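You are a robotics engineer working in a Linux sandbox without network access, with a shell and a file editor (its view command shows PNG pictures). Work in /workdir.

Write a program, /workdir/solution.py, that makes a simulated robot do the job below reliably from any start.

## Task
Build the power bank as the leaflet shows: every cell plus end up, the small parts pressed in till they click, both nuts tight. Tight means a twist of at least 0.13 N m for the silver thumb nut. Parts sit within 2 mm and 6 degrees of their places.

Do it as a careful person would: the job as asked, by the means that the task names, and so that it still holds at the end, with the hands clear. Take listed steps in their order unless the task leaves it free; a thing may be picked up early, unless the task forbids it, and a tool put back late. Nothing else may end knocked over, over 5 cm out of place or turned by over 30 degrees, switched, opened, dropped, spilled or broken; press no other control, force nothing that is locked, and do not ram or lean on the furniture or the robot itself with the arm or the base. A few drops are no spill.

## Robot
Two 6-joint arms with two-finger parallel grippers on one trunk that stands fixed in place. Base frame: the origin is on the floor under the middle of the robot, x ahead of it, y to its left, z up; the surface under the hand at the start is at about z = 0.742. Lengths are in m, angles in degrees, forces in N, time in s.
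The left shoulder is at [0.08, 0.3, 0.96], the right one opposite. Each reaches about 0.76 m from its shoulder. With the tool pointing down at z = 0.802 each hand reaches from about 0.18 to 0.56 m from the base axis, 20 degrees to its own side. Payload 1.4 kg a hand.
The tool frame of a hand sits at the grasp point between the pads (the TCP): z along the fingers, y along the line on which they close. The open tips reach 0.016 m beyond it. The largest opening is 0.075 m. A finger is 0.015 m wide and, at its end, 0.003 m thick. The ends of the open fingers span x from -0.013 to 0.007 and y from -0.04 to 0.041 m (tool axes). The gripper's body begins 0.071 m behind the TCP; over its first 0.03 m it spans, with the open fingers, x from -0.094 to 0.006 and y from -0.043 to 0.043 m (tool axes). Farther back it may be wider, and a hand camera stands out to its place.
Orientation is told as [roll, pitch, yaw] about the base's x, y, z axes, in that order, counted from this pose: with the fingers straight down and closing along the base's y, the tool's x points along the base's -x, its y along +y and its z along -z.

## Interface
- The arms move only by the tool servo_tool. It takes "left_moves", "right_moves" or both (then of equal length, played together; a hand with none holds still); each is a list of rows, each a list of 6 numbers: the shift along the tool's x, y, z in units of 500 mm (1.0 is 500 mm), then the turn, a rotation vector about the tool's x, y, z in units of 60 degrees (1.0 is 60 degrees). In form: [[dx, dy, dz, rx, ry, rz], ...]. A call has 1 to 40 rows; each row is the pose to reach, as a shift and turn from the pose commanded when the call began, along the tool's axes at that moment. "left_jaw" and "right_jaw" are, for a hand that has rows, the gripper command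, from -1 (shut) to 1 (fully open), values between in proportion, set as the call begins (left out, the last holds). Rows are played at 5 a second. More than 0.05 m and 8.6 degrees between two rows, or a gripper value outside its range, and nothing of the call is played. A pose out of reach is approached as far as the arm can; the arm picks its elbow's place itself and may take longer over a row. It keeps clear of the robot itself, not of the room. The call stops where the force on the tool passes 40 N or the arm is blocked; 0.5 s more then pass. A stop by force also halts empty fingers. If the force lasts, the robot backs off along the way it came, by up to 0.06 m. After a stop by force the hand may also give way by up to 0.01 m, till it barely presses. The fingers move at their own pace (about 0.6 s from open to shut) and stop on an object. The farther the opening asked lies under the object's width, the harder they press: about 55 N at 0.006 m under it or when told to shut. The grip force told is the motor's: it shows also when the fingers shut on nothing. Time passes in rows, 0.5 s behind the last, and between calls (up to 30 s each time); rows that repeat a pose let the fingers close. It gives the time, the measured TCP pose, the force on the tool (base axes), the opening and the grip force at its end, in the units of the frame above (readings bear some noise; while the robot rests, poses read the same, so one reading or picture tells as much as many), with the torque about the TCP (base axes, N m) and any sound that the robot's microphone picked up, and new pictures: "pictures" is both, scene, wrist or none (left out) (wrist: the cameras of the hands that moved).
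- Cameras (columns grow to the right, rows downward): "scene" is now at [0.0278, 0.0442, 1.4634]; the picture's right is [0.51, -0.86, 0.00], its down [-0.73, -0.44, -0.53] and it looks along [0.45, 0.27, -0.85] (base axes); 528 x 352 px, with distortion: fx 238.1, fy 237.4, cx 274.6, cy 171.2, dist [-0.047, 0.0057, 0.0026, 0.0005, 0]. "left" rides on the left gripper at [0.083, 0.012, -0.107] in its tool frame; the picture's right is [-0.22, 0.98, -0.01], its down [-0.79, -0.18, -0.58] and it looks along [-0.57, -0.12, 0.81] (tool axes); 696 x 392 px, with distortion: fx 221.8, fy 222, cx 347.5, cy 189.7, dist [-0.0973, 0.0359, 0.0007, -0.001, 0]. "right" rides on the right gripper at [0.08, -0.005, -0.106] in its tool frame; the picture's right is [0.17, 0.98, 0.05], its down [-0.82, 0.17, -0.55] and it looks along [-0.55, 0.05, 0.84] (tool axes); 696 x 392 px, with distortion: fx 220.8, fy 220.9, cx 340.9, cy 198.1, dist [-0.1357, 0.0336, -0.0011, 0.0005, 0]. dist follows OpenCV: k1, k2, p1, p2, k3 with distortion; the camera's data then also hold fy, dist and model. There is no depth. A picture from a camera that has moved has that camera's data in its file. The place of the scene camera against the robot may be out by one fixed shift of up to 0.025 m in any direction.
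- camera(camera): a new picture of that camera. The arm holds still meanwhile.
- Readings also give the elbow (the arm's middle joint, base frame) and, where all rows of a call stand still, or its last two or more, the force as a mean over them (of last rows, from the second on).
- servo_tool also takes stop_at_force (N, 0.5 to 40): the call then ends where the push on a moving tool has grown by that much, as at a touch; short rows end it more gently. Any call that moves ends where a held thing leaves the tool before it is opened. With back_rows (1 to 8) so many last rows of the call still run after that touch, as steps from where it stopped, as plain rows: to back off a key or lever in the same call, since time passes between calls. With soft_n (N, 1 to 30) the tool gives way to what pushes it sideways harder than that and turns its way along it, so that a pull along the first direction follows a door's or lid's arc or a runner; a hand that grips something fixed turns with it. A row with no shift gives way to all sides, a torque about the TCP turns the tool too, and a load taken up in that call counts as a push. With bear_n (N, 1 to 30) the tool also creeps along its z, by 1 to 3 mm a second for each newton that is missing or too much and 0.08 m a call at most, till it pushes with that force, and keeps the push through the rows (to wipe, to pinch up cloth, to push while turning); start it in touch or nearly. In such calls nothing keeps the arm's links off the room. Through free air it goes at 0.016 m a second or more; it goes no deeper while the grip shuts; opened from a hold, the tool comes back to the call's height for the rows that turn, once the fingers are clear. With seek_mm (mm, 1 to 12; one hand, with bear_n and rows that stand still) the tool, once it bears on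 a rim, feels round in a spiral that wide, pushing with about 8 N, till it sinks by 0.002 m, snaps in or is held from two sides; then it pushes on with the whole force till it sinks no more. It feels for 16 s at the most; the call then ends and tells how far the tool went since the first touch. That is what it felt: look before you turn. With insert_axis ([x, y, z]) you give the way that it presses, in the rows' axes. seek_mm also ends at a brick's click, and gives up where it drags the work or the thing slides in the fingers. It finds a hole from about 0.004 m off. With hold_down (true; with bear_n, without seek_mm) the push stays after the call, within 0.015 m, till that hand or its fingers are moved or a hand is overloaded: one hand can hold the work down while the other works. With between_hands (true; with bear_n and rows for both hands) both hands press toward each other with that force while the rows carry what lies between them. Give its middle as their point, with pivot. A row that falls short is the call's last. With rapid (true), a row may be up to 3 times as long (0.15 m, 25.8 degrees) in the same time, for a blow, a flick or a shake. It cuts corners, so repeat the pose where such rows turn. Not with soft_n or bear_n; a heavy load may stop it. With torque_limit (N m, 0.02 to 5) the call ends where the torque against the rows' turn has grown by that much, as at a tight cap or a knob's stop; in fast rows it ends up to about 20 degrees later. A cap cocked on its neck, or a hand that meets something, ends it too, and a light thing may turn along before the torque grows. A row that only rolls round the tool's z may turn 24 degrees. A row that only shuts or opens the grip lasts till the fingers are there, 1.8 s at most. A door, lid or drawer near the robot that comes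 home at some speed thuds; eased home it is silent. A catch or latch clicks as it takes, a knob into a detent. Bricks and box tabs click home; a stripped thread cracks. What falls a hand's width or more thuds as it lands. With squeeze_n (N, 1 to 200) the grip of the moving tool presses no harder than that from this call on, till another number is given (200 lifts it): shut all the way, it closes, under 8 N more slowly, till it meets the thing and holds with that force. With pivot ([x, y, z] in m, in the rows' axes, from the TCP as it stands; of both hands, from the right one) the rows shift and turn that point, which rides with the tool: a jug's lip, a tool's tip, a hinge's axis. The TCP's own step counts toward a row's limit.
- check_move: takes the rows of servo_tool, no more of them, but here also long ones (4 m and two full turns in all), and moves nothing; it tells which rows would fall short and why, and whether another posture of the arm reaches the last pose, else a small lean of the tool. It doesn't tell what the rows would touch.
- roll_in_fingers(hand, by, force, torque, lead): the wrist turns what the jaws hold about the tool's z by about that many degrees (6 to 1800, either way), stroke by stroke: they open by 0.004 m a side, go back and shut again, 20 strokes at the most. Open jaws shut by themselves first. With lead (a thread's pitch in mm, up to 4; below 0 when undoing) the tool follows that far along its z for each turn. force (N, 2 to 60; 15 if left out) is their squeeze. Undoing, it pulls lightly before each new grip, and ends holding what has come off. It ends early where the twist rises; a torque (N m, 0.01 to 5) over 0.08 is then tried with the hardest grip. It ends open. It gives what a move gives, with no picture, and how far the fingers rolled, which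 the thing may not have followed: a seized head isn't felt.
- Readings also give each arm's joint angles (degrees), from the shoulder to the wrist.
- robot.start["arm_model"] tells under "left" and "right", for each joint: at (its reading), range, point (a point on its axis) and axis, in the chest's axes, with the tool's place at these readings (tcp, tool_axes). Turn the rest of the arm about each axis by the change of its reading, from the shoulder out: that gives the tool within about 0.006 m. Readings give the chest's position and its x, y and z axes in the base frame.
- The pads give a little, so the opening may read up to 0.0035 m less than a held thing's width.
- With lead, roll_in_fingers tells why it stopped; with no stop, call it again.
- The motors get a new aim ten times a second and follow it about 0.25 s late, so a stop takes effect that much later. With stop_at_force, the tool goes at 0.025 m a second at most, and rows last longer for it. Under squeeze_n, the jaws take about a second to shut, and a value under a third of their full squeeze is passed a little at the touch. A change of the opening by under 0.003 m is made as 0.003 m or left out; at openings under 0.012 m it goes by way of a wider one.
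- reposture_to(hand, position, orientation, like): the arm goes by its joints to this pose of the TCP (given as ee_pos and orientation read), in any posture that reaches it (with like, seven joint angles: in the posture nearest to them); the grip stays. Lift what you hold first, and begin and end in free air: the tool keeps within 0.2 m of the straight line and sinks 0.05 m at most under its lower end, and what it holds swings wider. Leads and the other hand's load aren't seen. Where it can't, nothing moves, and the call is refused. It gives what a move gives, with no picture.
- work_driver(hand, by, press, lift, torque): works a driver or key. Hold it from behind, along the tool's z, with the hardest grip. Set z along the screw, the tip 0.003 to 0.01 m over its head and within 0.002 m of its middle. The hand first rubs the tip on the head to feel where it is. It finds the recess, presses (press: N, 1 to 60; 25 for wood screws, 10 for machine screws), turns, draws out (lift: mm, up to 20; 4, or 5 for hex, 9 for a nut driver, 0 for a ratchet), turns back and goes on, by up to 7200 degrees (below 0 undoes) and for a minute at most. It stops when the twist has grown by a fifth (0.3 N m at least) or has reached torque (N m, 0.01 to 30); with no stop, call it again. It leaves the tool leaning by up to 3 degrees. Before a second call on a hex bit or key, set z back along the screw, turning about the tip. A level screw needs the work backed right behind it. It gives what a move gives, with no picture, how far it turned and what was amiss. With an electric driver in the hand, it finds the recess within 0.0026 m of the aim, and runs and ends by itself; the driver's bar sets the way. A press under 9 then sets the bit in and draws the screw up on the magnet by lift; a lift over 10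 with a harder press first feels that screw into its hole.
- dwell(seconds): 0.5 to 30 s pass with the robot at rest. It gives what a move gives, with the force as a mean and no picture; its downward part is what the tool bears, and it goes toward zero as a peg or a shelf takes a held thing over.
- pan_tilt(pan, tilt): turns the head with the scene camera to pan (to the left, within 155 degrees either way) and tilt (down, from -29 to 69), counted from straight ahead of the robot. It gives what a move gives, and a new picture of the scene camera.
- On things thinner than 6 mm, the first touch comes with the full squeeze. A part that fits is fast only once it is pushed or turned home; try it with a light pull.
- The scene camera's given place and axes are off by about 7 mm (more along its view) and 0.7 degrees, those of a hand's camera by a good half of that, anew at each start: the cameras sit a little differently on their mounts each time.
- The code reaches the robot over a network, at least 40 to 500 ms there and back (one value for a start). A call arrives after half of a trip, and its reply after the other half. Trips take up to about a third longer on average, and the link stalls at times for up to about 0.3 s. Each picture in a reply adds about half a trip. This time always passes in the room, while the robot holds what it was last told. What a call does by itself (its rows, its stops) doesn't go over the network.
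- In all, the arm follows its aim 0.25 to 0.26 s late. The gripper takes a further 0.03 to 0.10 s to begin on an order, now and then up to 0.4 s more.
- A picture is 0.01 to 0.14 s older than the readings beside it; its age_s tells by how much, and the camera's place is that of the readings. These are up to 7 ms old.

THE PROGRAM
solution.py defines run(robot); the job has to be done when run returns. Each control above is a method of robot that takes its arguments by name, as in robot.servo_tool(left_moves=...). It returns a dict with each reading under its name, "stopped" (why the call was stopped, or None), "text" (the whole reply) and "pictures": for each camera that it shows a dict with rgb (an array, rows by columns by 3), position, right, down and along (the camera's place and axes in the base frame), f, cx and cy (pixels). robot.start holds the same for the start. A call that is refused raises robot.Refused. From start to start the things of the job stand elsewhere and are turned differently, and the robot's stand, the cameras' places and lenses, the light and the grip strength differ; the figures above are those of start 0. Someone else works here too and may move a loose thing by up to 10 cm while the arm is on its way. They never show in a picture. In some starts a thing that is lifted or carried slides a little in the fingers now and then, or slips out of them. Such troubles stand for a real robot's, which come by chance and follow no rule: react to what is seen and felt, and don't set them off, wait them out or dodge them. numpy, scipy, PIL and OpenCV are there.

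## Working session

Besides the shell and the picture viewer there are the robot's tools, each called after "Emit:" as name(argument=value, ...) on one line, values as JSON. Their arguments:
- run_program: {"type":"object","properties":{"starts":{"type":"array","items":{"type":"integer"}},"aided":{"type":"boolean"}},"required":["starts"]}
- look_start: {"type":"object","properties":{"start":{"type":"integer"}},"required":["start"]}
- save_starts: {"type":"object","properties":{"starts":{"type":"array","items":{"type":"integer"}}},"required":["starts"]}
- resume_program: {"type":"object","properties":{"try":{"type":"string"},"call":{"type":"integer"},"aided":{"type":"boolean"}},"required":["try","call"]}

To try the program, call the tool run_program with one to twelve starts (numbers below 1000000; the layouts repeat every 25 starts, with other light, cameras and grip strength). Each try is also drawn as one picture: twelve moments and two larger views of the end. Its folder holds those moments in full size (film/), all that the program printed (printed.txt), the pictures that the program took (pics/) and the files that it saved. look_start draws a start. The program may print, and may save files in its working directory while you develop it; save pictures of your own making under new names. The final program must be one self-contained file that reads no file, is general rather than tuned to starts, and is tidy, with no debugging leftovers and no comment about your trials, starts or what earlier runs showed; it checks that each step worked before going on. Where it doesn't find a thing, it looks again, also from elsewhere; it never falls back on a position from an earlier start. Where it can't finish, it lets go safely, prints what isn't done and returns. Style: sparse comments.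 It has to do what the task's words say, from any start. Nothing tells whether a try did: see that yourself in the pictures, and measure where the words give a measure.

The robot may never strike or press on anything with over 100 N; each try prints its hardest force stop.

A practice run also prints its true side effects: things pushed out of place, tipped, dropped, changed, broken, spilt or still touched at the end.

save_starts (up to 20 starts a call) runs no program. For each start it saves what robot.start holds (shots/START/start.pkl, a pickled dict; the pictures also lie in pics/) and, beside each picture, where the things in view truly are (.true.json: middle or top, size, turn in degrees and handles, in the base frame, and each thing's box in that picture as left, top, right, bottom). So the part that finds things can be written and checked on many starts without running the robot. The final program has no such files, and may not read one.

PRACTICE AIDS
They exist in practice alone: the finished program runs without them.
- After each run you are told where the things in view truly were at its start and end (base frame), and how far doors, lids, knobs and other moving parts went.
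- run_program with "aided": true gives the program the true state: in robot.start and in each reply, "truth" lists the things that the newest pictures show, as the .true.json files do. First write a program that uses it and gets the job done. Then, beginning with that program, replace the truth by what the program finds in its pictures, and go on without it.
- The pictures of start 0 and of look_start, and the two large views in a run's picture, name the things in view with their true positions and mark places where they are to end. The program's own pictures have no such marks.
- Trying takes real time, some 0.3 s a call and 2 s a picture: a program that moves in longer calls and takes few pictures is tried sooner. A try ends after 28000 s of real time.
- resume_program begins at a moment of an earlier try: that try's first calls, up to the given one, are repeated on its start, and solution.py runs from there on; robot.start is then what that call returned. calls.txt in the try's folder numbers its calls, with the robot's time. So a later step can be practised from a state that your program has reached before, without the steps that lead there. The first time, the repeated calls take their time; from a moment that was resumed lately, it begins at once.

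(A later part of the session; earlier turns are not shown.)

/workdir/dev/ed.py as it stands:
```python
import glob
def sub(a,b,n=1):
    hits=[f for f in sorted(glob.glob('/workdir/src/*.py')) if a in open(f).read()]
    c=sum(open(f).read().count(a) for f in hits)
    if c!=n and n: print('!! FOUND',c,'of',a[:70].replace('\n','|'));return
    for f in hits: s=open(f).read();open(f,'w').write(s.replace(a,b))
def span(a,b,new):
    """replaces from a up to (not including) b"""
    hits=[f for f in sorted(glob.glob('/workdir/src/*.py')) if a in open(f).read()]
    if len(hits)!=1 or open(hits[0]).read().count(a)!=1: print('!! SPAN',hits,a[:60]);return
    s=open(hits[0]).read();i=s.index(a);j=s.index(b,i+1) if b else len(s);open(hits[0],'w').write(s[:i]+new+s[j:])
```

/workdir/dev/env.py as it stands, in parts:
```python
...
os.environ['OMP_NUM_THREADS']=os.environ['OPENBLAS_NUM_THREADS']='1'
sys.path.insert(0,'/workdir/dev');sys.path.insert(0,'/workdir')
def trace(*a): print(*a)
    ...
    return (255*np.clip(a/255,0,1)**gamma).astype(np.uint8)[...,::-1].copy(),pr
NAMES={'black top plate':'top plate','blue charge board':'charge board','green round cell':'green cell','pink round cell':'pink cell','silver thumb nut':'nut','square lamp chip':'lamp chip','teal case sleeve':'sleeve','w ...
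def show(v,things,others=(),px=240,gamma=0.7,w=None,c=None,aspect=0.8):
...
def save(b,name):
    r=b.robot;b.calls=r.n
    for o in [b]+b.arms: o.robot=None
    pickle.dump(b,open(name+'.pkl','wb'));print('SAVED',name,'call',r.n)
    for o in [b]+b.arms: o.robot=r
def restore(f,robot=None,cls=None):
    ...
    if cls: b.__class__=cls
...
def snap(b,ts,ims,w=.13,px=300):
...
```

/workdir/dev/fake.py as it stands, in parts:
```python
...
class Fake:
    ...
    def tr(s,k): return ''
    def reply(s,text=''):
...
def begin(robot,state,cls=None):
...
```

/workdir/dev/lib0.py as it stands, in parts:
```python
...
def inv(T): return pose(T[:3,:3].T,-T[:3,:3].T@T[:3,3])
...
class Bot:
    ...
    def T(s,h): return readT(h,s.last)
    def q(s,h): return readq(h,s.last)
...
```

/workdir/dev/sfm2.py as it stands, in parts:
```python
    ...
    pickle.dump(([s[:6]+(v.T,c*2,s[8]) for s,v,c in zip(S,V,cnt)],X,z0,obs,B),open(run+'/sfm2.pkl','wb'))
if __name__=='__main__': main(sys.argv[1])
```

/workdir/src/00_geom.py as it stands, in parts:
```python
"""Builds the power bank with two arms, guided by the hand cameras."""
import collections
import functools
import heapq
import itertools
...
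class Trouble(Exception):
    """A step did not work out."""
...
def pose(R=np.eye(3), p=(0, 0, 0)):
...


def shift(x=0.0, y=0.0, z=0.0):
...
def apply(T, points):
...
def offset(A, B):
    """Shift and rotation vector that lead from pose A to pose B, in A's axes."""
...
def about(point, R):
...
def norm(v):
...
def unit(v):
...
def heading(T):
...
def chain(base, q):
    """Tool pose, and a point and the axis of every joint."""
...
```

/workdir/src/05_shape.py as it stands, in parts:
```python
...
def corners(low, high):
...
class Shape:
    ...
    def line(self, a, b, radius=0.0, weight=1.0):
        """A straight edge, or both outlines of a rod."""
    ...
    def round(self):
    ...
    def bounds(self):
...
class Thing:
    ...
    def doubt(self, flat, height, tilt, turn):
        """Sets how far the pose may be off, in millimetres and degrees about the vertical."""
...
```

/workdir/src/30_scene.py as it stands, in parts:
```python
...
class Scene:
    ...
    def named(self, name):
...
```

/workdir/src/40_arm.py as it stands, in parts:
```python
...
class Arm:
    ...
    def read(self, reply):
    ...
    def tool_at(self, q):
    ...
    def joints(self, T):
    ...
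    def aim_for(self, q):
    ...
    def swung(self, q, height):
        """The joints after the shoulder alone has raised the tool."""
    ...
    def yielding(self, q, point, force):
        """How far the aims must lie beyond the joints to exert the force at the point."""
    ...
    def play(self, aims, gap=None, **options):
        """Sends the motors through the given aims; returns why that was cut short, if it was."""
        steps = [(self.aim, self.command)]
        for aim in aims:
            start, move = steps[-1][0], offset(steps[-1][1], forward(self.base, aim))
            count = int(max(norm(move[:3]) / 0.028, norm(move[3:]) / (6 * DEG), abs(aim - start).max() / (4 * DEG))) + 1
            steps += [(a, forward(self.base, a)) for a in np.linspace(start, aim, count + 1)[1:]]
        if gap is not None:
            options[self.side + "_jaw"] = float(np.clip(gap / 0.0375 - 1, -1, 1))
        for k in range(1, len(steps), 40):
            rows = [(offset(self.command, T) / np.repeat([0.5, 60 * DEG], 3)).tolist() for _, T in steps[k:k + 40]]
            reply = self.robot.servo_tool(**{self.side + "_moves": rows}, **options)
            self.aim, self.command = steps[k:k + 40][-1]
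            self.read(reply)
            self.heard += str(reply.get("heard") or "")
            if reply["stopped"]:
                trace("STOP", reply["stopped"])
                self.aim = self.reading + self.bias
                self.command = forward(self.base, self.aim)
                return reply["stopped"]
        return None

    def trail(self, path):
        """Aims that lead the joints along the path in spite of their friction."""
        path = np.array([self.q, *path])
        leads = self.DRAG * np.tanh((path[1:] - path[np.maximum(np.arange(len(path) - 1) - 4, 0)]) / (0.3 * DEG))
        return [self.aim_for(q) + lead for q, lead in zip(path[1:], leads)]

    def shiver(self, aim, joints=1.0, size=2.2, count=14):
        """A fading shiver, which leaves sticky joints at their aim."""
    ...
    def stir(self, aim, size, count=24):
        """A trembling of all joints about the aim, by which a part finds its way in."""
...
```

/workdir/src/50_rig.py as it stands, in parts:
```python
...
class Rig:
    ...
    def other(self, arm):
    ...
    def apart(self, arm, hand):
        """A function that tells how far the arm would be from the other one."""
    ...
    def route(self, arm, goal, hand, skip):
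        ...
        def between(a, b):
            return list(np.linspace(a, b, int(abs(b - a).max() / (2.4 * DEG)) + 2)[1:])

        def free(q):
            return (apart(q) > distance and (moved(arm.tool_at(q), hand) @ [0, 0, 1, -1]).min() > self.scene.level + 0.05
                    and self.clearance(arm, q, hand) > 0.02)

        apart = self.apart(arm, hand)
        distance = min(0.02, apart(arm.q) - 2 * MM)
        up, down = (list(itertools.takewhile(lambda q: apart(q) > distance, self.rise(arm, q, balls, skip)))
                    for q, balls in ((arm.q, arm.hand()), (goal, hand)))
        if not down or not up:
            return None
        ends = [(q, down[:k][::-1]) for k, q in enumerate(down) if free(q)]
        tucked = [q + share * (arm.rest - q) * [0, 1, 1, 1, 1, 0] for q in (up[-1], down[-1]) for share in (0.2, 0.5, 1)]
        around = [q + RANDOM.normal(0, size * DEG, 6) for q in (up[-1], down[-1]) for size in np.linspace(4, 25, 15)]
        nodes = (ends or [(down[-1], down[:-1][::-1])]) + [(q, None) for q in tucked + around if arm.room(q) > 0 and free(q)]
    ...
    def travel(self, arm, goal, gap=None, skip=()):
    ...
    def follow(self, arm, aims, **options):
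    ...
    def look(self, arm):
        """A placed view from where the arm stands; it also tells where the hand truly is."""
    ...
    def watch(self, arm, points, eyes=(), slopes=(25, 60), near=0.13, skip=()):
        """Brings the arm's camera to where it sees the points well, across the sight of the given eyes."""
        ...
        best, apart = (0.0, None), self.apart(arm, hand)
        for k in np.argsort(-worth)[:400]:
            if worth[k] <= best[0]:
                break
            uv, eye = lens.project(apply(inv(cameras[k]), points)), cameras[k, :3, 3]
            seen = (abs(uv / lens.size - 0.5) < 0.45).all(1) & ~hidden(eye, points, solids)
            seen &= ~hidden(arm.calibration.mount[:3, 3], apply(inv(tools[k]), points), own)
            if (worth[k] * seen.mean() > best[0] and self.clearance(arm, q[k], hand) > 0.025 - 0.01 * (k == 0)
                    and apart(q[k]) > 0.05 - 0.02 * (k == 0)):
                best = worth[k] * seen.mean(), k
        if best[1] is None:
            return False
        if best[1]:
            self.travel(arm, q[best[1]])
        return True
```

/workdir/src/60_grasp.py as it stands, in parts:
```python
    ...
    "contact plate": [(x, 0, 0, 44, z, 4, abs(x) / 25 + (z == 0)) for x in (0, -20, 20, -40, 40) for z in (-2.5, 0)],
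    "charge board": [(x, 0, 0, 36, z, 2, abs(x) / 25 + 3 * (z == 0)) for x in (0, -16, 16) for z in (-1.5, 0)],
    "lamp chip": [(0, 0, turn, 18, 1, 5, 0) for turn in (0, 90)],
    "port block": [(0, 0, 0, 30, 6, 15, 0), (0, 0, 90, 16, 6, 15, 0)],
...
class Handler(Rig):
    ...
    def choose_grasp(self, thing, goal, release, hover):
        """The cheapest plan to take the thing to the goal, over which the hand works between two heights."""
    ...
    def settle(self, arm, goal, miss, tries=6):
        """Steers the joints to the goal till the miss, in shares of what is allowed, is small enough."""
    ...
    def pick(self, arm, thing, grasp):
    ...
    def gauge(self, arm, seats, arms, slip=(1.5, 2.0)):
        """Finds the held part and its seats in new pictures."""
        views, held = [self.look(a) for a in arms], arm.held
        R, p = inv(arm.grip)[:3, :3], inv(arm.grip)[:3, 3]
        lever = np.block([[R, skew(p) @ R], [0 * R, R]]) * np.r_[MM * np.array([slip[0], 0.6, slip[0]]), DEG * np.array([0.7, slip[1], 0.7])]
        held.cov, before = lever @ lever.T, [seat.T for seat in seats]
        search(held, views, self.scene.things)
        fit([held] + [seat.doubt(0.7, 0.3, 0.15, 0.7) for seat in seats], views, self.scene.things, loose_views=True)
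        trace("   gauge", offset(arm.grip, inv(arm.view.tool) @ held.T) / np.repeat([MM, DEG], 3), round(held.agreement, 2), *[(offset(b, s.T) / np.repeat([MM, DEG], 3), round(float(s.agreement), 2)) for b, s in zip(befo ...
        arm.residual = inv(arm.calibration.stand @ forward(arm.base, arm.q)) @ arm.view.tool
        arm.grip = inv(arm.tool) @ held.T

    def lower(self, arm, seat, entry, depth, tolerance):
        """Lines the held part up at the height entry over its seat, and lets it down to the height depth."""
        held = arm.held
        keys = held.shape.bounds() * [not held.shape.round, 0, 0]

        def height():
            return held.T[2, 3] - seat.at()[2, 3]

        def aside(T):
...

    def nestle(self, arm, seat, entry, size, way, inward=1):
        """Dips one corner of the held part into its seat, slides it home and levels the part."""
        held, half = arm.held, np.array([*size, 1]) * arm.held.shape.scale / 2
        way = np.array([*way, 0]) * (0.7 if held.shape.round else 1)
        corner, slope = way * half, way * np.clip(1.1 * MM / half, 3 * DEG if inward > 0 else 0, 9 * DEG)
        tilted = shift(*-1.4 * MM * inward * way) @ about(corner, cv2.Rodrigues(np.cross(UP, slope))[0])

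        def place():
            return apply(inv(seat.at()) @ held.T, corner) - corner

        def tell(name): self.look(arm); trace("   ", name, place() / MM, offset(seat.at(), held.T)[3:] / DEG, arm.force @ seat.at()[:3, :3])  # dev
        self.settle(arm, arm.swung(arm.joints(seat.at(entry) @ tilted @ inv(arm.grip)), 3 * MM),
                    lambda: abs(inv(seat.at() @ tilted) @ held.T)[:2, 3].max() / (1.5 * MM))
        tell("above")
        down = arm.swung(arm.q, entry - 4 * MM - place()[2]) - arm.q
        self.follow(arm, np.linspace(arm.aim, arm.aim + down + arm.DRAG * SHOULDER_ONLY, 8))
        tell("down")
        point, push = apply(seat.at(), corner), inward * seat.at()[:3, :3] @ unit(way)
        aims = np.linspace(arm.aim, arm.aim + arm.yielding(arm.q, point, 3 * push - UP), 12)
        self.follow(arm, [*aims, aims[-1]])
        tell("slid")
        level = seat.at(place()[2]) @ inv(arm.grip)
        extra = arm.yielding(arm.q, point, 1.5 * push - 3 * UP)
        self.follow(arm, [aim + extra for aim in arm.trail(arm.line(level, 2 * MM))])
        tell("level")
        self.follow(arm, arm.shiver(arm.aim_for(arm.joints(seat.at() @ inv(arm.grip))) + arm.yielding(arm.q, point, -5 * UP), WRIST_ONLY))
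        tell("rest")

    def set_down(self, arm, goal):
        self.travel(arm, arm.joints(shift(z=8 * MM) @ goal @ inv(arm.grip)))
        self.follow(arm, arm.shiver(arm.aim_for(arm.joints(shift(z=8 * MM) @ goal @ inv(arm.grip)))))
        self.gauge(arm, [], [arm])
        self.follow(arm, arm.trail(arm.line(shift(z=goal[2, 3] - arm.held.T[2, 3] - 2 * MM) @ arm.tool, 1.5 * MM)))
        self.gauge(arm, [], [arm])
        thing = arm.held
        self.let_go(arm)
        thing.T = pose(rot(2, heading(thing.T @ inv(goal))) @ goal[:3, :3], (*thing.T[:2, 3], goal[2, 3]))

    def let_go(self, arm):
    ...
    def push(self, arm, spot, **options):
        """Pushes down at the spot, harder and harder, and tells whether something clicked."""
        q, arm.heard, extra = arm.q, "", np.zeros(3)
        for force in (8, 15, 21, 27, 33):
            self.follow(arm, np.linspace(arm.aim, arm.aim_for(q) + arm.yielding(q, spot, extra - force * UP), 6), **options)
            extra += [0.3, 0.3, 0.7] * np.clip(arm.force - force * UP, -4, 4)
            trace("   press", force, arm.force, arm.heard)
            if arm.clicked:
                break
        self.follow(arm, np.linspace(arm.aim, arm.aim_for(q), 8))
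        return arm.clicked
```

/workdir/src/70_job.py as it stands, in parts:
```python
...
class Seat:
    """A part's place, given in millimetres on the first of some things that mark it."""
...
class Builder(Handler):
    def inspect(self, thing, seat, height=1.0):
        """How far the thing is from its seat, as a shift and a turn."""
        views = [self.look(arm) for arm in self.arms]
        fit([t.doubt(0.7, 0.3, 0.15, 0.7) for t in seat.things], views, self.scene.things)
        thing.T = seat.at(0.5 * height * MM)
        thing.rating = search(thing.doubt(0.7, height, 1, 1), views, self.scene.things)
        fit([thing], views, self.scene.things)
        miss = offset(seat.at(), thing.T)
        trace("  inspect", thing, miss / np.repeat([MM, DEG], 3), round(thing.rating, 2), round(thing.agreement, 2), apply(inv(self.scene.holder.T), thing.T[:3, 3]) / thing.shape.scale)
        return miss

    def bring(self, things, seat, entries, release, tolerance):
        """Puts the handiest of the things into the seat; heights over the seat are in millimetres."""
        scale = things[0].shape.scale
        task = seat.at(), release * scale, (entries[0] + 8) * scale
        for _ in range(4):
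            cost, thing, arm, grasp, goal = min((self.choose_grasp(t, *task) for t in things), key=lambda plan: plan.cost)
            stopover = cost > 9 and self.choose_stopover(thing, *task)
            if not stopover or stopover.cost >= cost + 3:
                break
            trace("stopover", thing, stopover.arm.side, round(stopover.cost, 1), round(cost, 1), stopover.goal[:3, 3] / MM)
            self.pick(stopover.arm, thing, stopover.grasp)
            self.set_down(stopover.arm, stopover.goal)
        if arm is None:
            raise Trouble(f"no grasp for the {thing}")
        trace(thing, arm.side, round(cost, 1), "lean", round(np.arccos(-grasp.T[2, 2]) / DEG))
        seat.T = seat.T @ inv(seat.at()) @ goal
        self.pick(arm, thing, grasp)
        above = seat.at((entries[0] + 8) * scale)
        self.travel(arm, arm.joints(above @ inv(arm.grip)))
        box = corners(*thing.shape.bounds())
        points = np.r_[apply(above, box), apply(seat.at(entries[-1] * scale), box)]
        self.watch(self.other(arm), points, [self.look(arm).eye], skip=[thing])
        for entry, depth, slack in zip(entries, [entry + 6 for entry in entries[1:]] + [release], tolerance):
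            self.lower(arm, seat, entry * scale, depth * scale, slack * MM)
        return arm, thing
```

```bash
cd /workdir && python - <<'E'
import sys;sys.path.insert(0,'dev')
from ed import *
span('            if reply["stopped"]:\n                trace("STOP"','    def trail(self','''            if reply["stopped"] or "out of reach" in reply["text"]:
                trace("STOP", reply["stopped"], reply["text"].partition("out of reach")[2][:150])
                self.let_up(reply)
                return reply["stopped"] or f"the {self.side} arm fell short"
        return None

    def let_up(self, reply):
        """Commands the pose that is read, so that the command is known again."""
        self.aim, self.command = self.reading, self.read_pose
        with contextlib.suppress(self.robot.Refused):
            self.read(self.robot.reposture_to(hand=self.side, position=reply[self.side + "_ee_pos"],
                                              orientation=reply[self.side + "_orientation"],
                                              like=reply[self.side + "_joint angles"]))

''')
sub('import collections\n','import collections\nimport contextlib\n')
sub('distance = min(0.02, apart(arm.q) - 2 * MM)','distance = min(0.045, apart(arm.q) - 2 * MM)')
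sub('apart(q[k]) > 0.05 - 0.02 * (k == 0)','apart(q[k]) > 0.07 - 0.02 * (k == 0)')
sub('[(0, 0, turn, 18, 1, 5, 0) for turn in (0, 90)]','[(0, 0, turn, 18, 2, 5, 0) for turn in (0, 90)]')
sub('[(x, 0, 0, 36, z, 2, abs(x) / 25 + 3 * (z == 0)) for x in (0, -16, 16) for z in (-1.5, 0)]','[(x, 0, 0, 36, 0.3, 2.6, abs(x) / 25) for x in (0, -16, 16)]')
span('    def nestle(self','    def set_down(self','''    def nestle(self, arm, seat, entry, size, way, inward=1):
        """Dips one corner of the held part into its seat, slides it home and levels the part."""
        held, half = arm.held, np.array([*size, 0]) * arm.held.shape.scale / 2
        way = np.array([*way, 0]) * (0.7 if held.shape.round else 1)
        corner, slope = way * half, way * np.clip(0.45 * MM / half[:2].min(), 2.5 * DEG, 9 * DEG)
        tilted = shift(*-1.1 * MM * inward * way) @ about(corner, cv2.Rodrigues(np.cross(UP, slope))[0])

        def place():
            self.look(arm)
            return apply(inv(seat.at()) @ held.T, corner) - corner

        def tell(name): trace("   ", name, place() / MM, offset(seat.at(), held.T)[3:] / DEG, arm.force @ seat.at()[:3, :3])  # dev
        self.settle(arm, arm.swung(arm.joints(seat.at(entry) @ tilted @ inv(arm.grip)), 3 * MM),
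                    lambda: abs(inv(seat.at() @ tilted) @ arm.tool_at(arm.swung(arm.q, entry - place()[2])) @ arm.grip)[:2, 3].max() / MM)
        tell("above")
        down = arm.swung(arm.q, entry - 4 * MM - place()[2]) - arm.q
        self.follow(arm, np.linspace(arm.aim, arm.aim + down + arm.DRAG * SHOULDER_ONLY, 8))
        tell("down")
        ahead = (0.6 * MM * inward * way - place()) * [1, 1, 0]
        if (ahead * inward * way).min() < -0.2 * MM or abs(ahead).max() > 3.6 * MM:
            return
        point, push = apply(seat.at(), corner), seat.at()[:3, :3] @ unit(ahead + 0.7 * MM * inward * way)
        aims = np.linspace(arm.aim, arm.aim + arm.yielding(arm.q, point, 3 * push - UP), 12)
        self.follow(arm, [*aims, aims[-1]])
        tell("slid")
        level = seat.at(place()[2]) @ inv(arm.grip)
        extra = arm.yielding(arm.q, point, 0.5 * push - 4 * UP)
        self.follow(arm, [aim + extra for aim in arm.trail(arm.line(level, 2 * MM))])
        tell("level")
        self.follow(arm, arm.shiver(arm.aim_for(arm.joints(seat.at() @ inv(arm.grip))) + arm.yielding(arm.q, point, -5 * UP), WRIST_ONLY))
        tell("rest")

''')
sub('''            self.follow(arm, np.linspace(arm.aim, arm.aim_for(q) + arm.yielding(q, spot, extra - force * UP), 6), **options)
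''','''            stopped = arm.play(np.linspace(arm.aim, arm.aim_for(q) + arm.yielding(q, spot, extra - force * UP), 6), **options)
''')
sub('''            if arm.clicked:
                break
        self.follow(arm, np.linspace(arm.aim, arm.aim_for(q), 8))''','''            if arm.clicked or stopped:
                break
        self.follow(arm, np.linspace(arm.aim, arm.aim_for(q), 8))''')
E
cat > solution.py <<'E'
import sys; sys.path.insert(0,'/workdir/dev')
from fake import *
import env
np.set_printoptions(precision=1)
def run(robot):
    env.trace=lambda *a:str(a[0]).strip() in('miss','gauge') or print(*a)
    robot,b=begin(robot,'032_start8/lamp');sc=b.scene;H=sc.holder;ims=[];N=lambda n:sc.named(n)[0]
    P,B,K=N('top plate'),N('charge board'),N('contact plate');U=np.repeat([MM,DEG],3)
    t,seat,size=N('port block'),Seat([B],PORT_AT,3),(16,30)
    _,_,a,g,goal=b.choose_grasp(t,seat.at(),0,.01);seat.T=seat.T@inv(seat.at())@goal;b.pick(a,t,g);print(a.side,robot.tr(t.shape.name));b.travel(a,a.joints(seat.at(.02)@inv(a.grip)))
    if not isinstance(robot,Fake):
        b.follow(a,a.shiver(a.aim));print('before',(a.reading+a.bias-a.aim)/DEG)
        r=robot.dwell(seconds=.5);q=a.reading;a.let_up(r);print('moved',(a.reading-q)/DEG,robot.dwell(seconds=.5)['time']-r['time'])
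        b.follow(a,a.shiver(a.aim));print('after',(a.reading+a.bias-a.aim)/DEG)
    b.watch(b.other(a),apply(B.T,corners(*B.shape.bounds())),[b.look(a).eye],skip=[t,B])
    for i,way in enumerate(((1,1),(-1,1),(-1,-1),(1,-1))*2):
        if i: b.follow(a,a.trail(a.line(shift(z=.008)@a.tool)))
        b.gauge(a,[B],b.arms);b.nestle(a,seat,1.6*MM,size,way);b.gauge(a,[B],b.arms)
        o=offset(seat.at(),t.T)/U;print(way,o,robot.tr(t.shape.name))
        if i>2 and norm(o[:2])<1.2 and b.push(a,t.middle,gap=0,squeeze_n=50): break
    snap(b,[t,B],ims,px=370,w=.07);b.let_go(a);b.inspect(t,seat,2);print(robot.tr(t.shape.name));snap(b,[t,B],ims,px=370,w=.07);save(b,t.shape.name[:4])
if __name__=='__main__': os.chdir('/tmp');run(None)
E
python solution.py | tail -3
```

```text
  inspect port block [0. 0. 1. 0. 0. 0.] 0.0 0.0 [25.  -0.2 78.7]

SAVED port call 633
```

Emit:
resume_program(try="032_start8", call=554, aided=true)

```text
start 8: the program ran to its end; ended at 1199 s after 117 calls; force stops 0; side effects: the hand isn't clear of pb usb; picture: runs/033_start8/film.png
truly, at the start (base frame, m): pink round cell middle [0.51, 0.075, 0.782], turned -61.0 degrees; pink round cell middle [0.47, 0.046, 0.782], turned 116.0 degrees; pink round cell middle [0.481, 0.116, 0.782], turned -127.0 degrees; pink round cell middle [0.43, 0.017, 0.782], turned 120.0 degrees; green round cell middle [0.551, 0.105, 0.782], turned 103.0 degrees; green round cell middle [0.4, 0.057, 0.782], turned 96.0 degrees; green round cell middle [0.661, 0.178, 0.777], turned -135.0 degrees; green round cell middle [0.441, 0.086, 0.782], turned -55.0 degrees; teal case sleeve middle [0.647, 0.036, 0.78], turned -39.0 degrees; yellow contact plate middle [0.448, -0.35,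 0.758], turned 30.0 degrees; black top plate middle [0.598, -0.185, 0.759], turned -141.0 degrees; blue charge board middle [0.4, -0.287, 0.758], turned -132.0 degrees; white port block middle [0.27, -0.231, 0.752], turned 150.0 degrees; square lamp chip middle [0.331, -0.384, 0.758], turned 53.0 degrees; silver thumb nut middle [0.374, 0.0, 0.751], turned 23.0 degrees; silver thumb nut middle [0.391, -0.139, 0.751], turned 63.0 degrees
truly, at the end (base frame, m): pink round cell middle [0.497, -0.135, 0.789], turned 153.0 degrees; pink round cell middle [0.471, -0.168, 0.789], turned -141.0 degrees; pink round cell middle [0.51, -0.119, 0.789], turned 108.0 degrees; green round cell middle [0.467, -0.139, 0.789], turned 0.0 degrees; green round cell middle [0.493, -0.106, 0.789], turned 92.0 degrees; green round cell middle [0.454, -0.155, 0.789], turned 152.0 degrees; green round cell middle [0.48, -0.123, 0.789], turned -75.0 degrees; teal case sleeve middle [0.647, 0.036, 0.78], turned -39.0 degrees; yellow contact plate middle [0.482, -0.137, 0.824], turned -129.0 degrees; black top plate middle [0.598, -0.185, 0.759], turned -141.0 degrees; blue charge board middle [0.482, -0.137, 0.829], turned -129.0 degrees; white port block middle [0.467, -0.155, 0.837], turned -131.0 degrees; square lamp chip middle [0.483, -0.135, 0.832], turned 52.0 degrees; silver thumb nut middle [0.374, 0.0, 0.751], turned 23.0 degrees; silver thumb nut middle [0.391, -0.139, 0.751], turned 63.0 degrees; white lamp dome middle [0.388, -0.095, 0.754], turned -4.0 degrees
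0.  0.1 0. ] 1.8999999999998636
after [-0.1 -0.   0.4 -0.3  0.   0. ]
    above [-0.1 -1.   2.9] [-3.2  3.2 -0. ] [0.7 3.7 0.2]
    down [ 0.3 -0.5  2.9] [-3.1  3.2 -0. ] [-0.7 -0.7  0.3]
    slid [0.6 1.4 0.1] [-2.9  3.1 -0.1] [-0.7 -1.9  0.5]
    level [0.8 1.6 0.8] [ 0.5  0.2 -0.2] [1.  3.2 3.1]
    rest [0.5 1.9 0.7] [ 0.8  0.1 -0.1] [-1.3 -1.7  5.8]
(1, 1) [ 0.1  1.5  0.1  0.9  0.6 -0.4] [467 -157 837 z829-845 T2 y-129]
    above [ 0.8 -1.6  3.6] [-3.1 -3.3 -0.1] [-1.  -0.8 -0.4]
    down [ 0.9 -1.3  1.5] [-3.2 -3.3 -0.1] [-0.  -1.1  1.3]
    slid [-0.8  0.8 -0.8] [-3.1 -2.9  0.3] [ 1.2 -5.6 -0.4]
    level [-0.9  1.4  0. ] [ 0.2 -0.   0. ] [0.4 1.2 5. ]
    rest [-0.8  1.5  0.1] [0.5 0.  0.2] [0.7 0.6 5.2]
(-1, 1) [ 0.1  1.5 -0.1  0.8  0.8  0.1] [468 -156 837 z830-845 T1 y-128]
    above [0.9 1.8 6.9] [ 3.7 -3.3 -0.1] [-0.8 -4.5 -0.5]
    down [ 0.6  0.3 -0.2] [ 3.  -3.2 -0. ] [-0.5 -5.9  2.6]
    slid [ 0.4  0.3 -0.5] [ 3.1 -3.   0. ] [ 1.1 -0.7  2.3]
    level [0.3 0.8 0.3] [ 0.4 -0.2 -0. ] [-0.6 -5.9  5.3]
    rest [0.3 0.8 0.4] [ 0.4 -0.1  0. ] [ 0.6 -2.   4.5]
(-1, -1) [ 0.2  0.8  0.4  0.6  0.8 -1.2] [468 -155 838 z830-846 T2 y-129]
    above [-0.3  2.   3.5] [3.4 3.4 0.1] [0.2 2.8 0.1]
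    down [-0.4  1.7  2.7] [3.3 3.4 0.1] [0.4 0.  2.1]
    slid [0.7 2.2 1.7] [ 3.4  3.2 -0.2] [-1.7 -2.6  3.7]
    level [1.5 2.8 2.7] [ 1.   0.4 -0.2] [-1.3 -7.1  4.4]
    rest [1.3 4.4 2.5] [ 1.4  0.1 -0.2] [ 0.1 -2.7  4.6]
(1, -1) [ 2.9  3.   1.9  0.8  0.  -0.8] [470 -158 838 z830-846 T3 y-130]
    above [-0.  -0.6  3.9] [-2.9  3.3  0.1] [ 0.8  5.4 -0.3]
    down [-0.2 -1.9  0.7] [-3.4  3.3  0.1] [-1.6 -4.8  0.2]
    slid [3.  4.6 3.3] [-1.9  2.6 -0.3] [-0.9 -5.9 -0.4]
    level [3.  3.4 1.9] [ 0.7  0.1 -0.1] [1.  3.8 3.1]
    rest [2.9 3.8 1.7] [ 1.2 -0.  -0.6] [0.8 3.  6.5]
(1, 1) [ 1.6  3.4  1.2  1.   0.9 -0.7] [470 -159 838 z830-846 T2 y-131]
    above [ 0.4 -1.   4.1] [-3.1 -3.3  0.2] [ 0.9 -0.6 -0.5]
    down [ 0.3 -1.4  0.6] [-3.4 -3.3  0.2] [ 0.  -3.  -0.1]
    slid [ 0.4 -0.3 -0. ] [-3.3 -3.2  0.1] [ 1.7 -3.7  1.3]
    level [ 0.1 -0.3  0.9] [ 0.1 -0.3  0.3] [ 0.6 -1.7  4.5]
    rest [ 0.4 -0.2  0.7] [0. 0. 0.] [-2.  -6.6  4.4]
(-1, 1) [-0.2  0.1  0.2 -0.3  0.5 -2.2] [468 -156 838 z830-845 T2 y-131]
   press 8 [-1.  -0.4  9.5] 
   press 15 [-4.5  5.1 15.7] 
   press 21 [-4.1  3.9 21.5] 
   press 27 [-5.3  4.8 27.5] snap
  inspect port block [ 0.3  0.1  0.1  2.   0.4 -1.8] 0.53 0.85 [23.8  0.8 77.5]
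[467 -155 837 z829-845 T3 y-131]
SAVED port call 671
```

View /workdir/v/a.png

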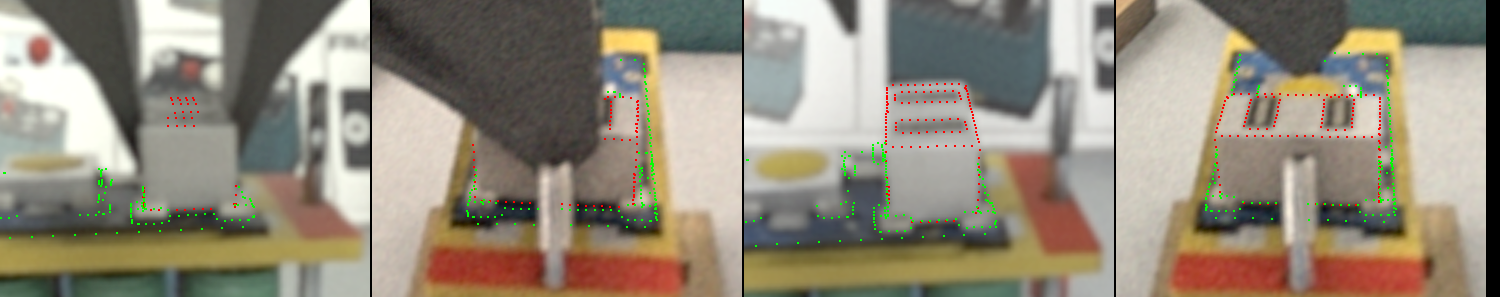

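```bash
cd /workdir && head -8 runs/033_start8/printed.txt; grep -a reposture runs/033_start8/log.jsonl | head -1 | python -c "import sys,json;d=json.loads(sys.stdin.read());print(d['text'][-200:],d['kw'])"
```

```text
  seen [ 0.7  1.3 -0.2] 0.88 1
  gap 15.0 15.8
left [269 -231 752 z745-760 T1 y150]
before [-0.   0.1  0.2 -0.1  0.  -0. ]
moved [0.  0.1 0.  0.  0.1 0. ] 1.8999999999998636
after [-0.1 -0.   0.4 -0.3  0.   0. ]
    above [-0.1 -1.   2.9] [-3.2  3.2 -0. ] [0.7 3.7 0.2]
    down [ 0.3 -0.5  2.9] [-3.1  3.2 -0. ] [-0.7 -0.7  0.3]
.0, 103.6, 70.8, 90.6, 1.9]
right_elbow: [0.0541, -0.292, 1.222]
chest position: [-0.0001, 0.0002, 0.9599]
chest axes: [[1.0, 0.0, 0.0], [0.0, 1.0, 0.0], [0.0, 0.0, 1.0]]
head pan, tilt: [-23.8, 61.9] {'hand': 'left', 'position': [0.4657, -0.1468, 0.857], 'orientation': [-2.3, -43.7, -36.2], 'like': [48.9, 51.3, 0.0, 67.1, 18.2, 96.5, 9.2]}
```

```bash
cd /workdir && cp src/60_grasp.py dev/grasp_nestle.bak && python - <<'E'
import sys;sys.path.insert(0,'dev')
from ed import *
span('    def lower(self','    def nestle(self','''    def trim(self, arm, miss, tolerance):
        """Steers by the wrist alone, which moves finest, till the miss is within the tolerance."""
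        for k in range(5):
            now = miss(arm.q)
            trace("    trim", now / MM, round(arm.view.support))
            if abs(now).max() < tolerance * (1 + 0.15 * k):
                break
            J = np.array([(miss(arm.q + step) - now) * 1000 for step in np.diag(WRIST_ONLY) / 1000]).T
            step = np.linalg.solve(J.T @ J + 1e-4 * np.eye(6), -J.T @ now) * (0.7 if k else 0.95)
            self.follow(arm, arm.shiver(arm.aim + np.clip(step, -1.5 * DEG, 1.5 * DEG), WRIST_ONLY))
            self.look(arm)

    def enter(self, arm, seat, entry, play):
        """Lines the held part up over its seat, whose mouth is at the height entry, and tells whether it went in."""
        held = arm.held
        keys = held.shape.bounds() * [not held.shape.round, 0, 0]

        def aside(T):
            return (apply(T, keys) - apply(seat.at(), keys))[:, :2].ravel()

        def landing(q):
            return arm.swung(q, (seat.at(entry) - arm.tool_at(q) @ arm.grip)[2, 3])

        def miss(q):
            return aside(arm.tool_at(landing(q)) @ arm.grip)

        def inside():
            self.look(arm)
            depth = seat.at(entry)[2, 3] - apply(held.T, keys)[:, 2].max()
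            trace("   depth", offset(seat.at(entry), held.T) / np.repeat([MM, DEG], 3), arm.force)
            if entry < 2.5 * MM:
                return depth > -MM and abs(aside(held.T)).max() < 1.5 * play
            return depth > min(0.6 * entry, 2 * MM) and abs(aside(held.T)).max() < play + 1.5 * MM

        self.gauge(arm, seat.things, self.arms)
        self.settle(arm, arm.swung(arm.joints(seat.at(entry) @ inv(arm.grip)), 3 * MM),
                    lambda: max(abs(miss(arm.q)).max(), abs(held.T[2, 3] - seat.at(entry + 3.5 * MM)[2, 3])) / (2.5 * MM))
        self.trim(arm, miss, max(0.6 * play, 0.3 * MM))
        down, touch = arm.swung(arm.q, -MM) - arm.q, arm.aim + landing(arm.q) - arm.q
        self.follow(arm, np.linspace(arm.aim, touch + 4 * down + arm.DRAG * SHOULDER_ONLY, 8))
        if inside():
            return True
        if entry > 2.5 * MM:
            self.follow(arm, arm.stir(touch, 2.2, 36) + np.linspace(-2, 4.5, 36)[:, None] * down)
        return inside()

    def sink(self, arm, seat, height):
        drop = arm.held.T[2, 3] - seat.at(height)[2, 3]
        if drop > 0.5 * MM:
            way = arm.trail(arm.line(shift(z=-drop - MM) @ arm.tool, 1.2 * MM))
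            self.follow(arm, [aim + (-1) ** k * 1.5 * arm.STICTION * WRIST_ONLY for k, aim in enumerate(way)] + way[-1:])

''')
E
cat > solution.py <<'E'
import sys; sys.path.insert(0,'/workdir/dev')
from fake import *
import env
np.set_printoptions(precision=1)
def run(robot):
    env.trace=lambda *a:str(a[0]).strip() in('miss','gauge') or print(*a)
    robot,b=begin(robot,'032_start8/lamp');sc=b.scene;H=sc.holder;ims=[];N=lambda n:sc.named(n)[0]
    P,B,K=N('top plate'),N('charge board'),N('contact plate');U=np.repeat([MM,DEG],3)
    t,seat,size=N('port block'),Seat([B],PORT_AT,3),(16,30)
    _,_,a,g,goal=b.choose_grasp(t,seat.at(),0,.01);seat.T=seat.T@inv(seat.at())@goal;b.pick(a,t,g);print(a.side,robot.tr(t.shape.name));b.travel(a,a.joints(seat.at(.012)@inv(a.grip)))
    b.watch(b.other(a),apply(B.T,corners(*B.shape.bounds())),[b.look(a).eye],skip=[t,B])
    for i in range(10):
        ok=b.enter(a,seat,1.6*MM,.5*MM)
        b.follow(a,a.shiver(a.aim_for(a.joints(seat.at()@inv(a.grip)))+a.yielding(a.q,t.middle,-4*UP),WRIST_ONLY));b.gauge(a,[B],b.arms)
        o=offset(seat.at(),t.T)/U;print(ok,o,robot.tr(t.shape.name))
        if i>5 and norm(o[:2])<1 and b.push(a,t.middle,gap=0,squeeze_n=50): break
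    b.let_go(a);b.inspect(t,seat,2);print(robot.tr(t.shape.name));save(b,t.shape.name[:4])
if __name__=='__main__': os.chdir('/tmp');run(None)
E
python solution.py | tail -1
```

```text
SAVED port call 642
```

Emit:
resume_program(try="032_start8", call=554, aided=true)

```text
start 8: the program ran to its end; ended at 1262 s after 138 calls; force stops 0; side effects: the hand isn't clear of pb led; picture: runs/034_start8/film.png
truly, at the start (base frame, m): pink round cell middle [0.51, 0.075, 0.782], turned -61.0 degrees; pink round cell middle [0.47, 0.046, 0.782], turned 116.0 degrees; pink round cell middle [0.481, 0.116, 0.782], turned -127.0 degrees; pink round cell middle [0.43, 0.017, 0.782], turned 120.0 degrees; green round cell middle [0.551, 0.105, 0.782], turned 103.0 degrees; green round cell middle [0.4, 0.057, 0.782], turned 96.0 degrees; green round cell middle [0.661, 0.178, 0.777], turned -135.0 degrees; green round cell middle [0.441, 0.086, 0.782], turned -55.0 degrees; teal case sleeve middle [0.647, 0.036, 0.78], turned -39.0 degrees; yellow contact plate middle [0.448, -0.35, 0.758], turned 30.0 degrees; black top plate middle [0.598, -0.185, 0.759], turned -141.0 degrees; blue charge board middle [0.4, -0.287, 0.758], turned -132.0 degrees; white port block middle [0.27, -0.231, 0.752], turned 150.0 degrees; square lamp chip middle [0.331, -0.384, 0.758], turned 53.0 degrees; silver thumb nut middle [0.374, 0.0, 0.751], turned 23.0 degrees; silver thumb nut middle [0.391, -0.139, 0.751], turned 63.0 degrees
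truly, at the end (base frame, m): pink round cell middle [0.496, -0.135, 0.789], turned 153.0 degrees; pink round cell middle [0.47, -0.168, 0.789], turned -140.0 degrees; pink round cell middle [0.509, -0.119, 0.789], turned 108.0 degrees; green round cell middle [0.467, -0.139, 0.789], turned -1.0 degrees; green round cell middle [0.493, -0.106, 0.789], turned 90.0 degrees; green round cell middle [0.454, -0.155, 0.789], turned 153.0 degrees; green round cell middle [0.48, -0.122, 0.789], turned -74.0 degrees; teal case sleeve middle [0.647, 0.036, 0.78], turned -39.0 degrees; yellow contact plate middle [0.482, -0.136, 0.824], turned -128.0 degrees; black top plate middle [0.598, -0.185, 0.759], turned -141.0 degrees; blue charge board middle [0.482, -0.136, 0.829], turned -128.0 degrees; white port block middle [0.467, -0.155, 0.838], turned -130.0 degrees; square lamp chip middle [0.483, -0.135, 0.832], turned 52.0 degrees; silver thumb nut middle [0.374, 0.0, 0.751], turned 23.0 degrees; silver thumb nut middle [0.391, -0.139, 0.751], turned 63.0 degrees; white lamp dome middle [0.388, -0.095, 0.754], turned -4.0 degrees
.1  0.   0.3  0.5  0.5 -0.6] [467 -156 838 z830-846 T2 y-129]
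    trim [-0.9  1.1 -0.9  1.1] 92
    trim [-0.1 -1.7 -0.2 -1.6] 97
    trim [-0.7  0.8 -0.8  0.8] 95
    trim [ 0.8 -0.3  0.8 -0.3] 90
    trim [-0.2  0.5 -0.2  0.5] 96
   depth [-0.   0.1 -1.3 -0.1  0.2 -0. ] [-1.8  1.8  1.4]
True [ 0.3  1.3 -0.1  2.1  0.3 -0.8] [468 -156 838 z829-846 T2 y-128]
    trim [-1.  -0.3 -1.  -0.3] 90
    trim [-0.7  0.2 -0.7  0.2] 90
    trim [-0.2 -0.4 -0.2 -0.4] 89
   depth [ 0.2 -0.3 -1.5  0.   0.2 -0.1] [-5.5  6.5  1.4]
True [ 0.5  0.5  0.  -0.8  0.2 -0.3] [467 -156 838 z829-846 T3 y-127]
    trim [0.1 1.5 0.1 1.5] 84
    trim [ 1.  -0.4  1.  -0.4] 88
    trim [-0.4  0.4 -0.4  0.4] 86
    trim [0.3 0.2 0.3 0.2] 82
   depth [-0.2  0.  -1.2  0.1 -0.3 -0. ] [-0.5  1.1  0.3]
True [ 0.4  0.8  0.1  0.4 -0.1 -0. ] [468 -156 838 z830-846 T3 y-127]
    trim [-1.   1.1 -1.   1.1] 93
    trim [ 0.7 -0.7  0.8 -0.7] 101
    trim [-0.2 -0.1 -0.2 -0.1] 100
   depth [ 0.3  0.1 -0.8  0.1  0.  -0.1] [-0.9  1.6  1. ]
True [ 1.3  1.1  0.5  0.9 -0.4  0.3] [468 -156 838 z830-846 T3 y-128]
    trim [-1.6  0.  -1.6  0. ] 100
    trim [0.1 0.3 0.1 0.2] 96
   depth [ 1.  -0.6 -0.   0.1  0.2 -0.1] [-2.3  2.3  0.2]
   depth [ 1.  -0.6 -0.   0.1  0.2 -0.1] [-2.3  2.3  0.2]
False [ 1.1  1.3  0.3  0.2 -0.2  0.1] [468 -155 838 z829-846 T3 y-128]
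    trim [-0.3  0.8 -0.4  0.8] 103
    trim [ 0.5 -0.6  0.5 -0.7] 104
    trim [0.3 0.3 0.3 0.3] 100
   depth [-0.4  0.   0.   0.   0.1  0.1] [-3.8  3.4  1.4]
True [ 1.2  0.1  0.6  0.7  0.3 -1.1] [467 -155 838 z830-846 T3 y-129]
    trim [-1.1  1.2 -1.1  1.2] 95
    trim [0.1 0.1 0.1 0.1] 100
   depth [ 1.3  0.6 -1.3  0.2 -0.  -0.2] [ 0.3 -0.3  0.6]
   depth [ 1.3  0.6 -1.3  0.2 -0.  -0.2] [ 0.3 -0.3  0.6]
False [ 1.   0.9  0.4  0.6  0.1 -0.3] [468 -155 838 z830-846 T3 y-128]
    trim [-0.9  0.2 -0.9  0.2] 97
    trim [-0.1  0.1 -0.1  0.1] 93
   depth [ 1.  -0.5 -1.1 -0.1 -0.1 -0.2] [-1.7  1.6  1.3]
   depth [ 1.  -0.5 -1.1 -0.1 -0.1 -0.2] [-1.7  1.6  1.3]
False [ 0.7  0.9  0.   0.  -0.4  1.1] [468 -155 837 z829-846 T3 y-129]
    trim [-0.8  0.1 -0.7  0.1] 98
    trim [-0.6 -0.1 -0.6 -0.1] 104
    trim [-0.1  0.8 -0.1  0.9] 99
    trim [-0.5 -0.1 -0.5 -0.1] 100
    trim [-0.2 -0.2 -0.3 -0.1] 101
   depth [ 0.3  0.3 -1.9  0.1  0.2 -0.2] [ 0.3 -0.1  1.4]
True [ 0.1  1.1 -0.   0.8 -0.2 -1.4] [467 -156 838 z830-846 T3 y-129]
  inspect port block [-0.2  0.8  0.2 -0.   3.4 -1.3] 0.39 0.81 [23.   0.3 78.3]
[467 -155 838 z830-845 T0 y-130]
SAVED port call 692
```

```bash
cd /workdir && python - <<'E'
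import sys;sys.path.insert(0,'dev')
from ed import *
span('    def nestle(self','    def set_down(self','')
sub('[seat.doubt(0.7, 0.3, 0.15, 0.7) for seat in seats]','[seat.doubt(0.7, 0.1, 0.01, 0.7) for seat in seats]')
sub('[t.doubt(0.7, 0.3, 0.15, 0.7) for t in seat.things]','[t.doubt(0.7, 0.1, 0.01, 0.7) for t in seat.things]')
sub('max(0.6 * play, 0.3 * MM)','max(0.6 * play, 0.5 * MM)')
sub('return depth > -MM and abs(aside(held.T)).max() < 1.5 * play','return depth > -MM and abs(aside(held.T)).max() < play + 0.5 * MM')
span('        for entry, depth, slack in zip(entries','        return arm, thing','''        for entry, depth, play in zip(entries, [entry + 6 for entry in entries[1:]] + [release], tolerance):
            if not any(self.enter(arm, seat, entry * scale, play * MM) for _ in range(8)):
                raise Trouble(f"the {thing} does not go into its place")
            self.sink(arm, seat, depth * scale)
''')
from env import *
b=restore('033_start8/port',None,Builder);H=b.scene.holder
print(H.T[:3,2]/DEG)
for n in('contact plate','charge board','lamp chip','port block'): print(n,offset(H.T,b.scene.named(n)[0].T)/np.repeat([H.shape.scale,DEG],3))
E
cat > solution.py <<'E'
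import sys; sys.path.insert(0,'/workdir/dev')
from fake import *
import env
np.set_printoptions(precision=1)
def run(robot):
    env.trace=lambda *a:str(a[0]).strip() in('miss','gauge','trim') or print(*a)
    robot,b=begin(robot,'033_start8/port');sc=b.scene;H=sc.holder;ims=[];N=lambda n:sc.named(n)[0]
    P,B,K,S=N('top plate'),N('charge board'),N('contact plate'),N('sleeve');U=np.repeat([MM,DEG],3)
    for t,z in((K,69.8),(B,74.6),(N('lamp chip'),77.6),(N('port block'),77.6)):
        o=inv(H.T)@t.T;t.T=H.T@pose(rot(2,heading(o)),(*o[:2,3],z*H.shape.scale))
    for t,seat,task in((S,Seat([H],(0,0),19),((55,3),0,(2,.5))),(P,Seat([H],(0,0),89),((10,),0,(.5,)))):
        try: a,_=b.bring([t],seat,*task)
        except Trouble as e:
            print(e,robot.tr(t.shape.name));snap(b,[t,H],ims,px=370,w=.16);save(b,'fail');return
        b.gauge(a,[H],b.arms);print(offset(seat.at(),t.T)/U,robot.tr(t.shape.name));snap(b,[t,H],ims,px=370,w=.16)
        b.push(a,t.middle,gap=0,squeeze_n=50);b.let_go(a);b.inspect(t,seat,2);print(robot.tr(t.shape.name));save(b,t.shape.name[:3])
if __name__=='__main__': os.chdir('/tmp');run(None)
E
python solution.py | tail -1;rm v/a.png
```

```text
[-0.21  0.61 57.29]
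contact plate [ 1.69  0.21 69.3   0.54  0.44  0.29]
charge board [-0.39  0.89 74.22 -0.4  -0.56 -0.56]
lamp chip [  -1.77   -0.52   77.12   -1.32    0.23 -178.64]
port block [23.84  0.8  77.52  1.58 -0.19 -2.38]
SAVED top call 749
```

Emit:
resume_program(try="033_start8", call=671, aided=true)

```text
start 8: the program ran to its end; ended at 1236 s after 17 calls; force stops 0; side effects: pb sleeve is still touched; picture: runs/035_start8/film.png
truly, at the start (base frame, m): pink round cell middle [0.51, 0.075, 0.782], turned -61.0 degrees; pink round cell middle [0.47, 0.046, 0.782], turned 116.0 degrees; pink round cell middle [0.481, 0.116, 0.782], turned -127.0 degrees; pink round cell middle [0.43, 0.017, 0.782], turned 120.0 degrees; green round cell middle [0.551, 0.105, 0.782], turned 103.0 degrees; green round cell middle [0.4, 0.057, 0.782], turned 96.0 degrees; green round cell middle [0.661, 0.178, 0.777], turned -135.0 degrees; green round cell middle [0.441, 0.086, 0.782], turned -55.0 degrees; teal case sleeve middle [0.647, 0.036, 0.78], turned -39.0 degrees; yellow contact plate middle [0.448, -0.35, 0.758], turned 30.0 degrees; black top plate middle [0.598, -0.185, 0.759], turned -141.0 degrees; blue charge board middle [0.4, -0.287, 0.758], turned -132.0 degrees; white port block middle [0.27, -0.231, 0.752], turned 150.0 degrees; square lamp chip middle [0.331, -0.384, 0.758], turned 53.0 degrees; silver thumb nut middle [0.374, 0.0, 0.751], turned 23.0 degrees; silver thumb nut middle [0.391, -0.139, 0.751], turned 63.0 degrees
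truly, at the end (base frame, m): pink round cell middle [0.471, -0.168, 0.789], turned -141.0 degrees; green round cell middle [0.467, -0.139, 0.789], turned 0.0 degrees; green round cell middle [0.493, -0.106, 0.789], turned 92.0 degrees; green round cell middle [0.454, -0.155, 0.789], turned 152.0 degrees; green round cell middle [0.48, -0.123, 0.789], turned -75.0 degrees; teal case sleeve middle [0.304, -0.067, 0.836], turned 16.0 degrees; yellow contact plate middle [0.482, -0.137, 0.824], turned -129.0 degrees; black top plate middle [0.598, -0.185, 0.759], turned -141.0 degrees; blue charge board middle [0.482, -0.137, 0.829], turned -129.0 degrees; white port block middle [0.467, -0.155, 0.837], turned -131.0 degrees; square lamp chip middle [0.483, -0.135, 0.832], turned 52.0 degrees; silver thumb nut middle [0.391, -0.139, 0.751], turned 63.0 degrees; white lamp dome middle [0.388, -0.095, 0.754], turned -4.0 degrees; red push button middle [0.499, -0.238, 0.752], turned -12.0 degrees; blue parts mat middle [0.382, -0.335, 0.75], turned -127.0 degrees; black cell base middle [0.482, -0.137, 0.802], turned -128.0 degrees
stopover sleeve left 2.0 9.0 [300.  -70.  739.8]
  seen [ 0.8 -1.   0.8] 0.81 43
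  gap 53.4 53.4
STOP None , approached as far as the arm can: row 17 (row 17: the arm would meet the robot's body; short by 0.007 m and 0.0 degrees)
right_ee_pos: [0.4523, -0.2
the left arm fell short [304 -67 836 z800-871 T1 y16]
SAVED fail call 688
```

```bash
cd /workdir && python - <<'E'
import sys;sys.path.insert(0,'dev')
from env import *
import json,re
b=restore('032_start8/lamp',None,Builder)
for r in('027','035'):
  for l in open(f'runs/{r}_start8/log.jsonl'):
    d=json.loads(l)
    if "robot's body" in d.get('text',''):
        a=b.arms['right_moves' in d['kw']];a.read(d);T,P,_=chain(a.base,a.reading);print(r,d['n'],a.side,'elbow',P[2]/MM,'j4',P[3]/MM,'wrist',P[4]/MM,'tcp',T[:3,3]/MM)
E
ls runs/035_start8/film | head -3
```

```text
027 685 right elbow [ 143.18 -226.92 1207.92] j4 [ 171.39 -202.14  958.49] wrist [ 221.7  -157.95  926.98] tcp [310.84 -57.61 819.38]
027 686 right elbow [  63.17 -295.23 1223.61] j4 [ 147.68 -168.03 1022.86] wrist [ 185.4  -111.25  994.06] tcp [314.95 -43.1  903.7 ]
027 687 right elbow [  64.26 -293.75 1223.71] j4 [ 148.93 -169.63 1021.1 ] wrist [ 187.38 -113.27  992.43] tcp [316.26 -44.28 901.75]
027 689 right elbow [  64.26 -293.75 1223.71] j4 [ 148.93 -169.63 1021.1 ] wrist [ 187.38 -113.27  992.43] tcp [316.42 -44.52 901.8 ]
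027 691 right elbow [  64.26 -293.75 1223.71] j4 [ 148.93 -169.63 1021.1 ] wrist [ 187.38 -113.27  992.43] tcp [316.42 -44.52 901.8 ]
027 693 right elbow [  64.26 -293.75 1223.71] j4 [ 148.93 -169.63 1021.1 ] wrist [ 187.38 -113.27  992.43] tcp [316.42 -44.52 901.8 ]
035 685 left elbow [ 121.32  135.11 1173.04] j4 [ 203.27  -85.25 1081.66] wrist [ 205.97  -92.5  1008.07] tcp [302.43 -66.16 868.09]
00_1014s.png
01_1014s.png
02_1069s.png
```

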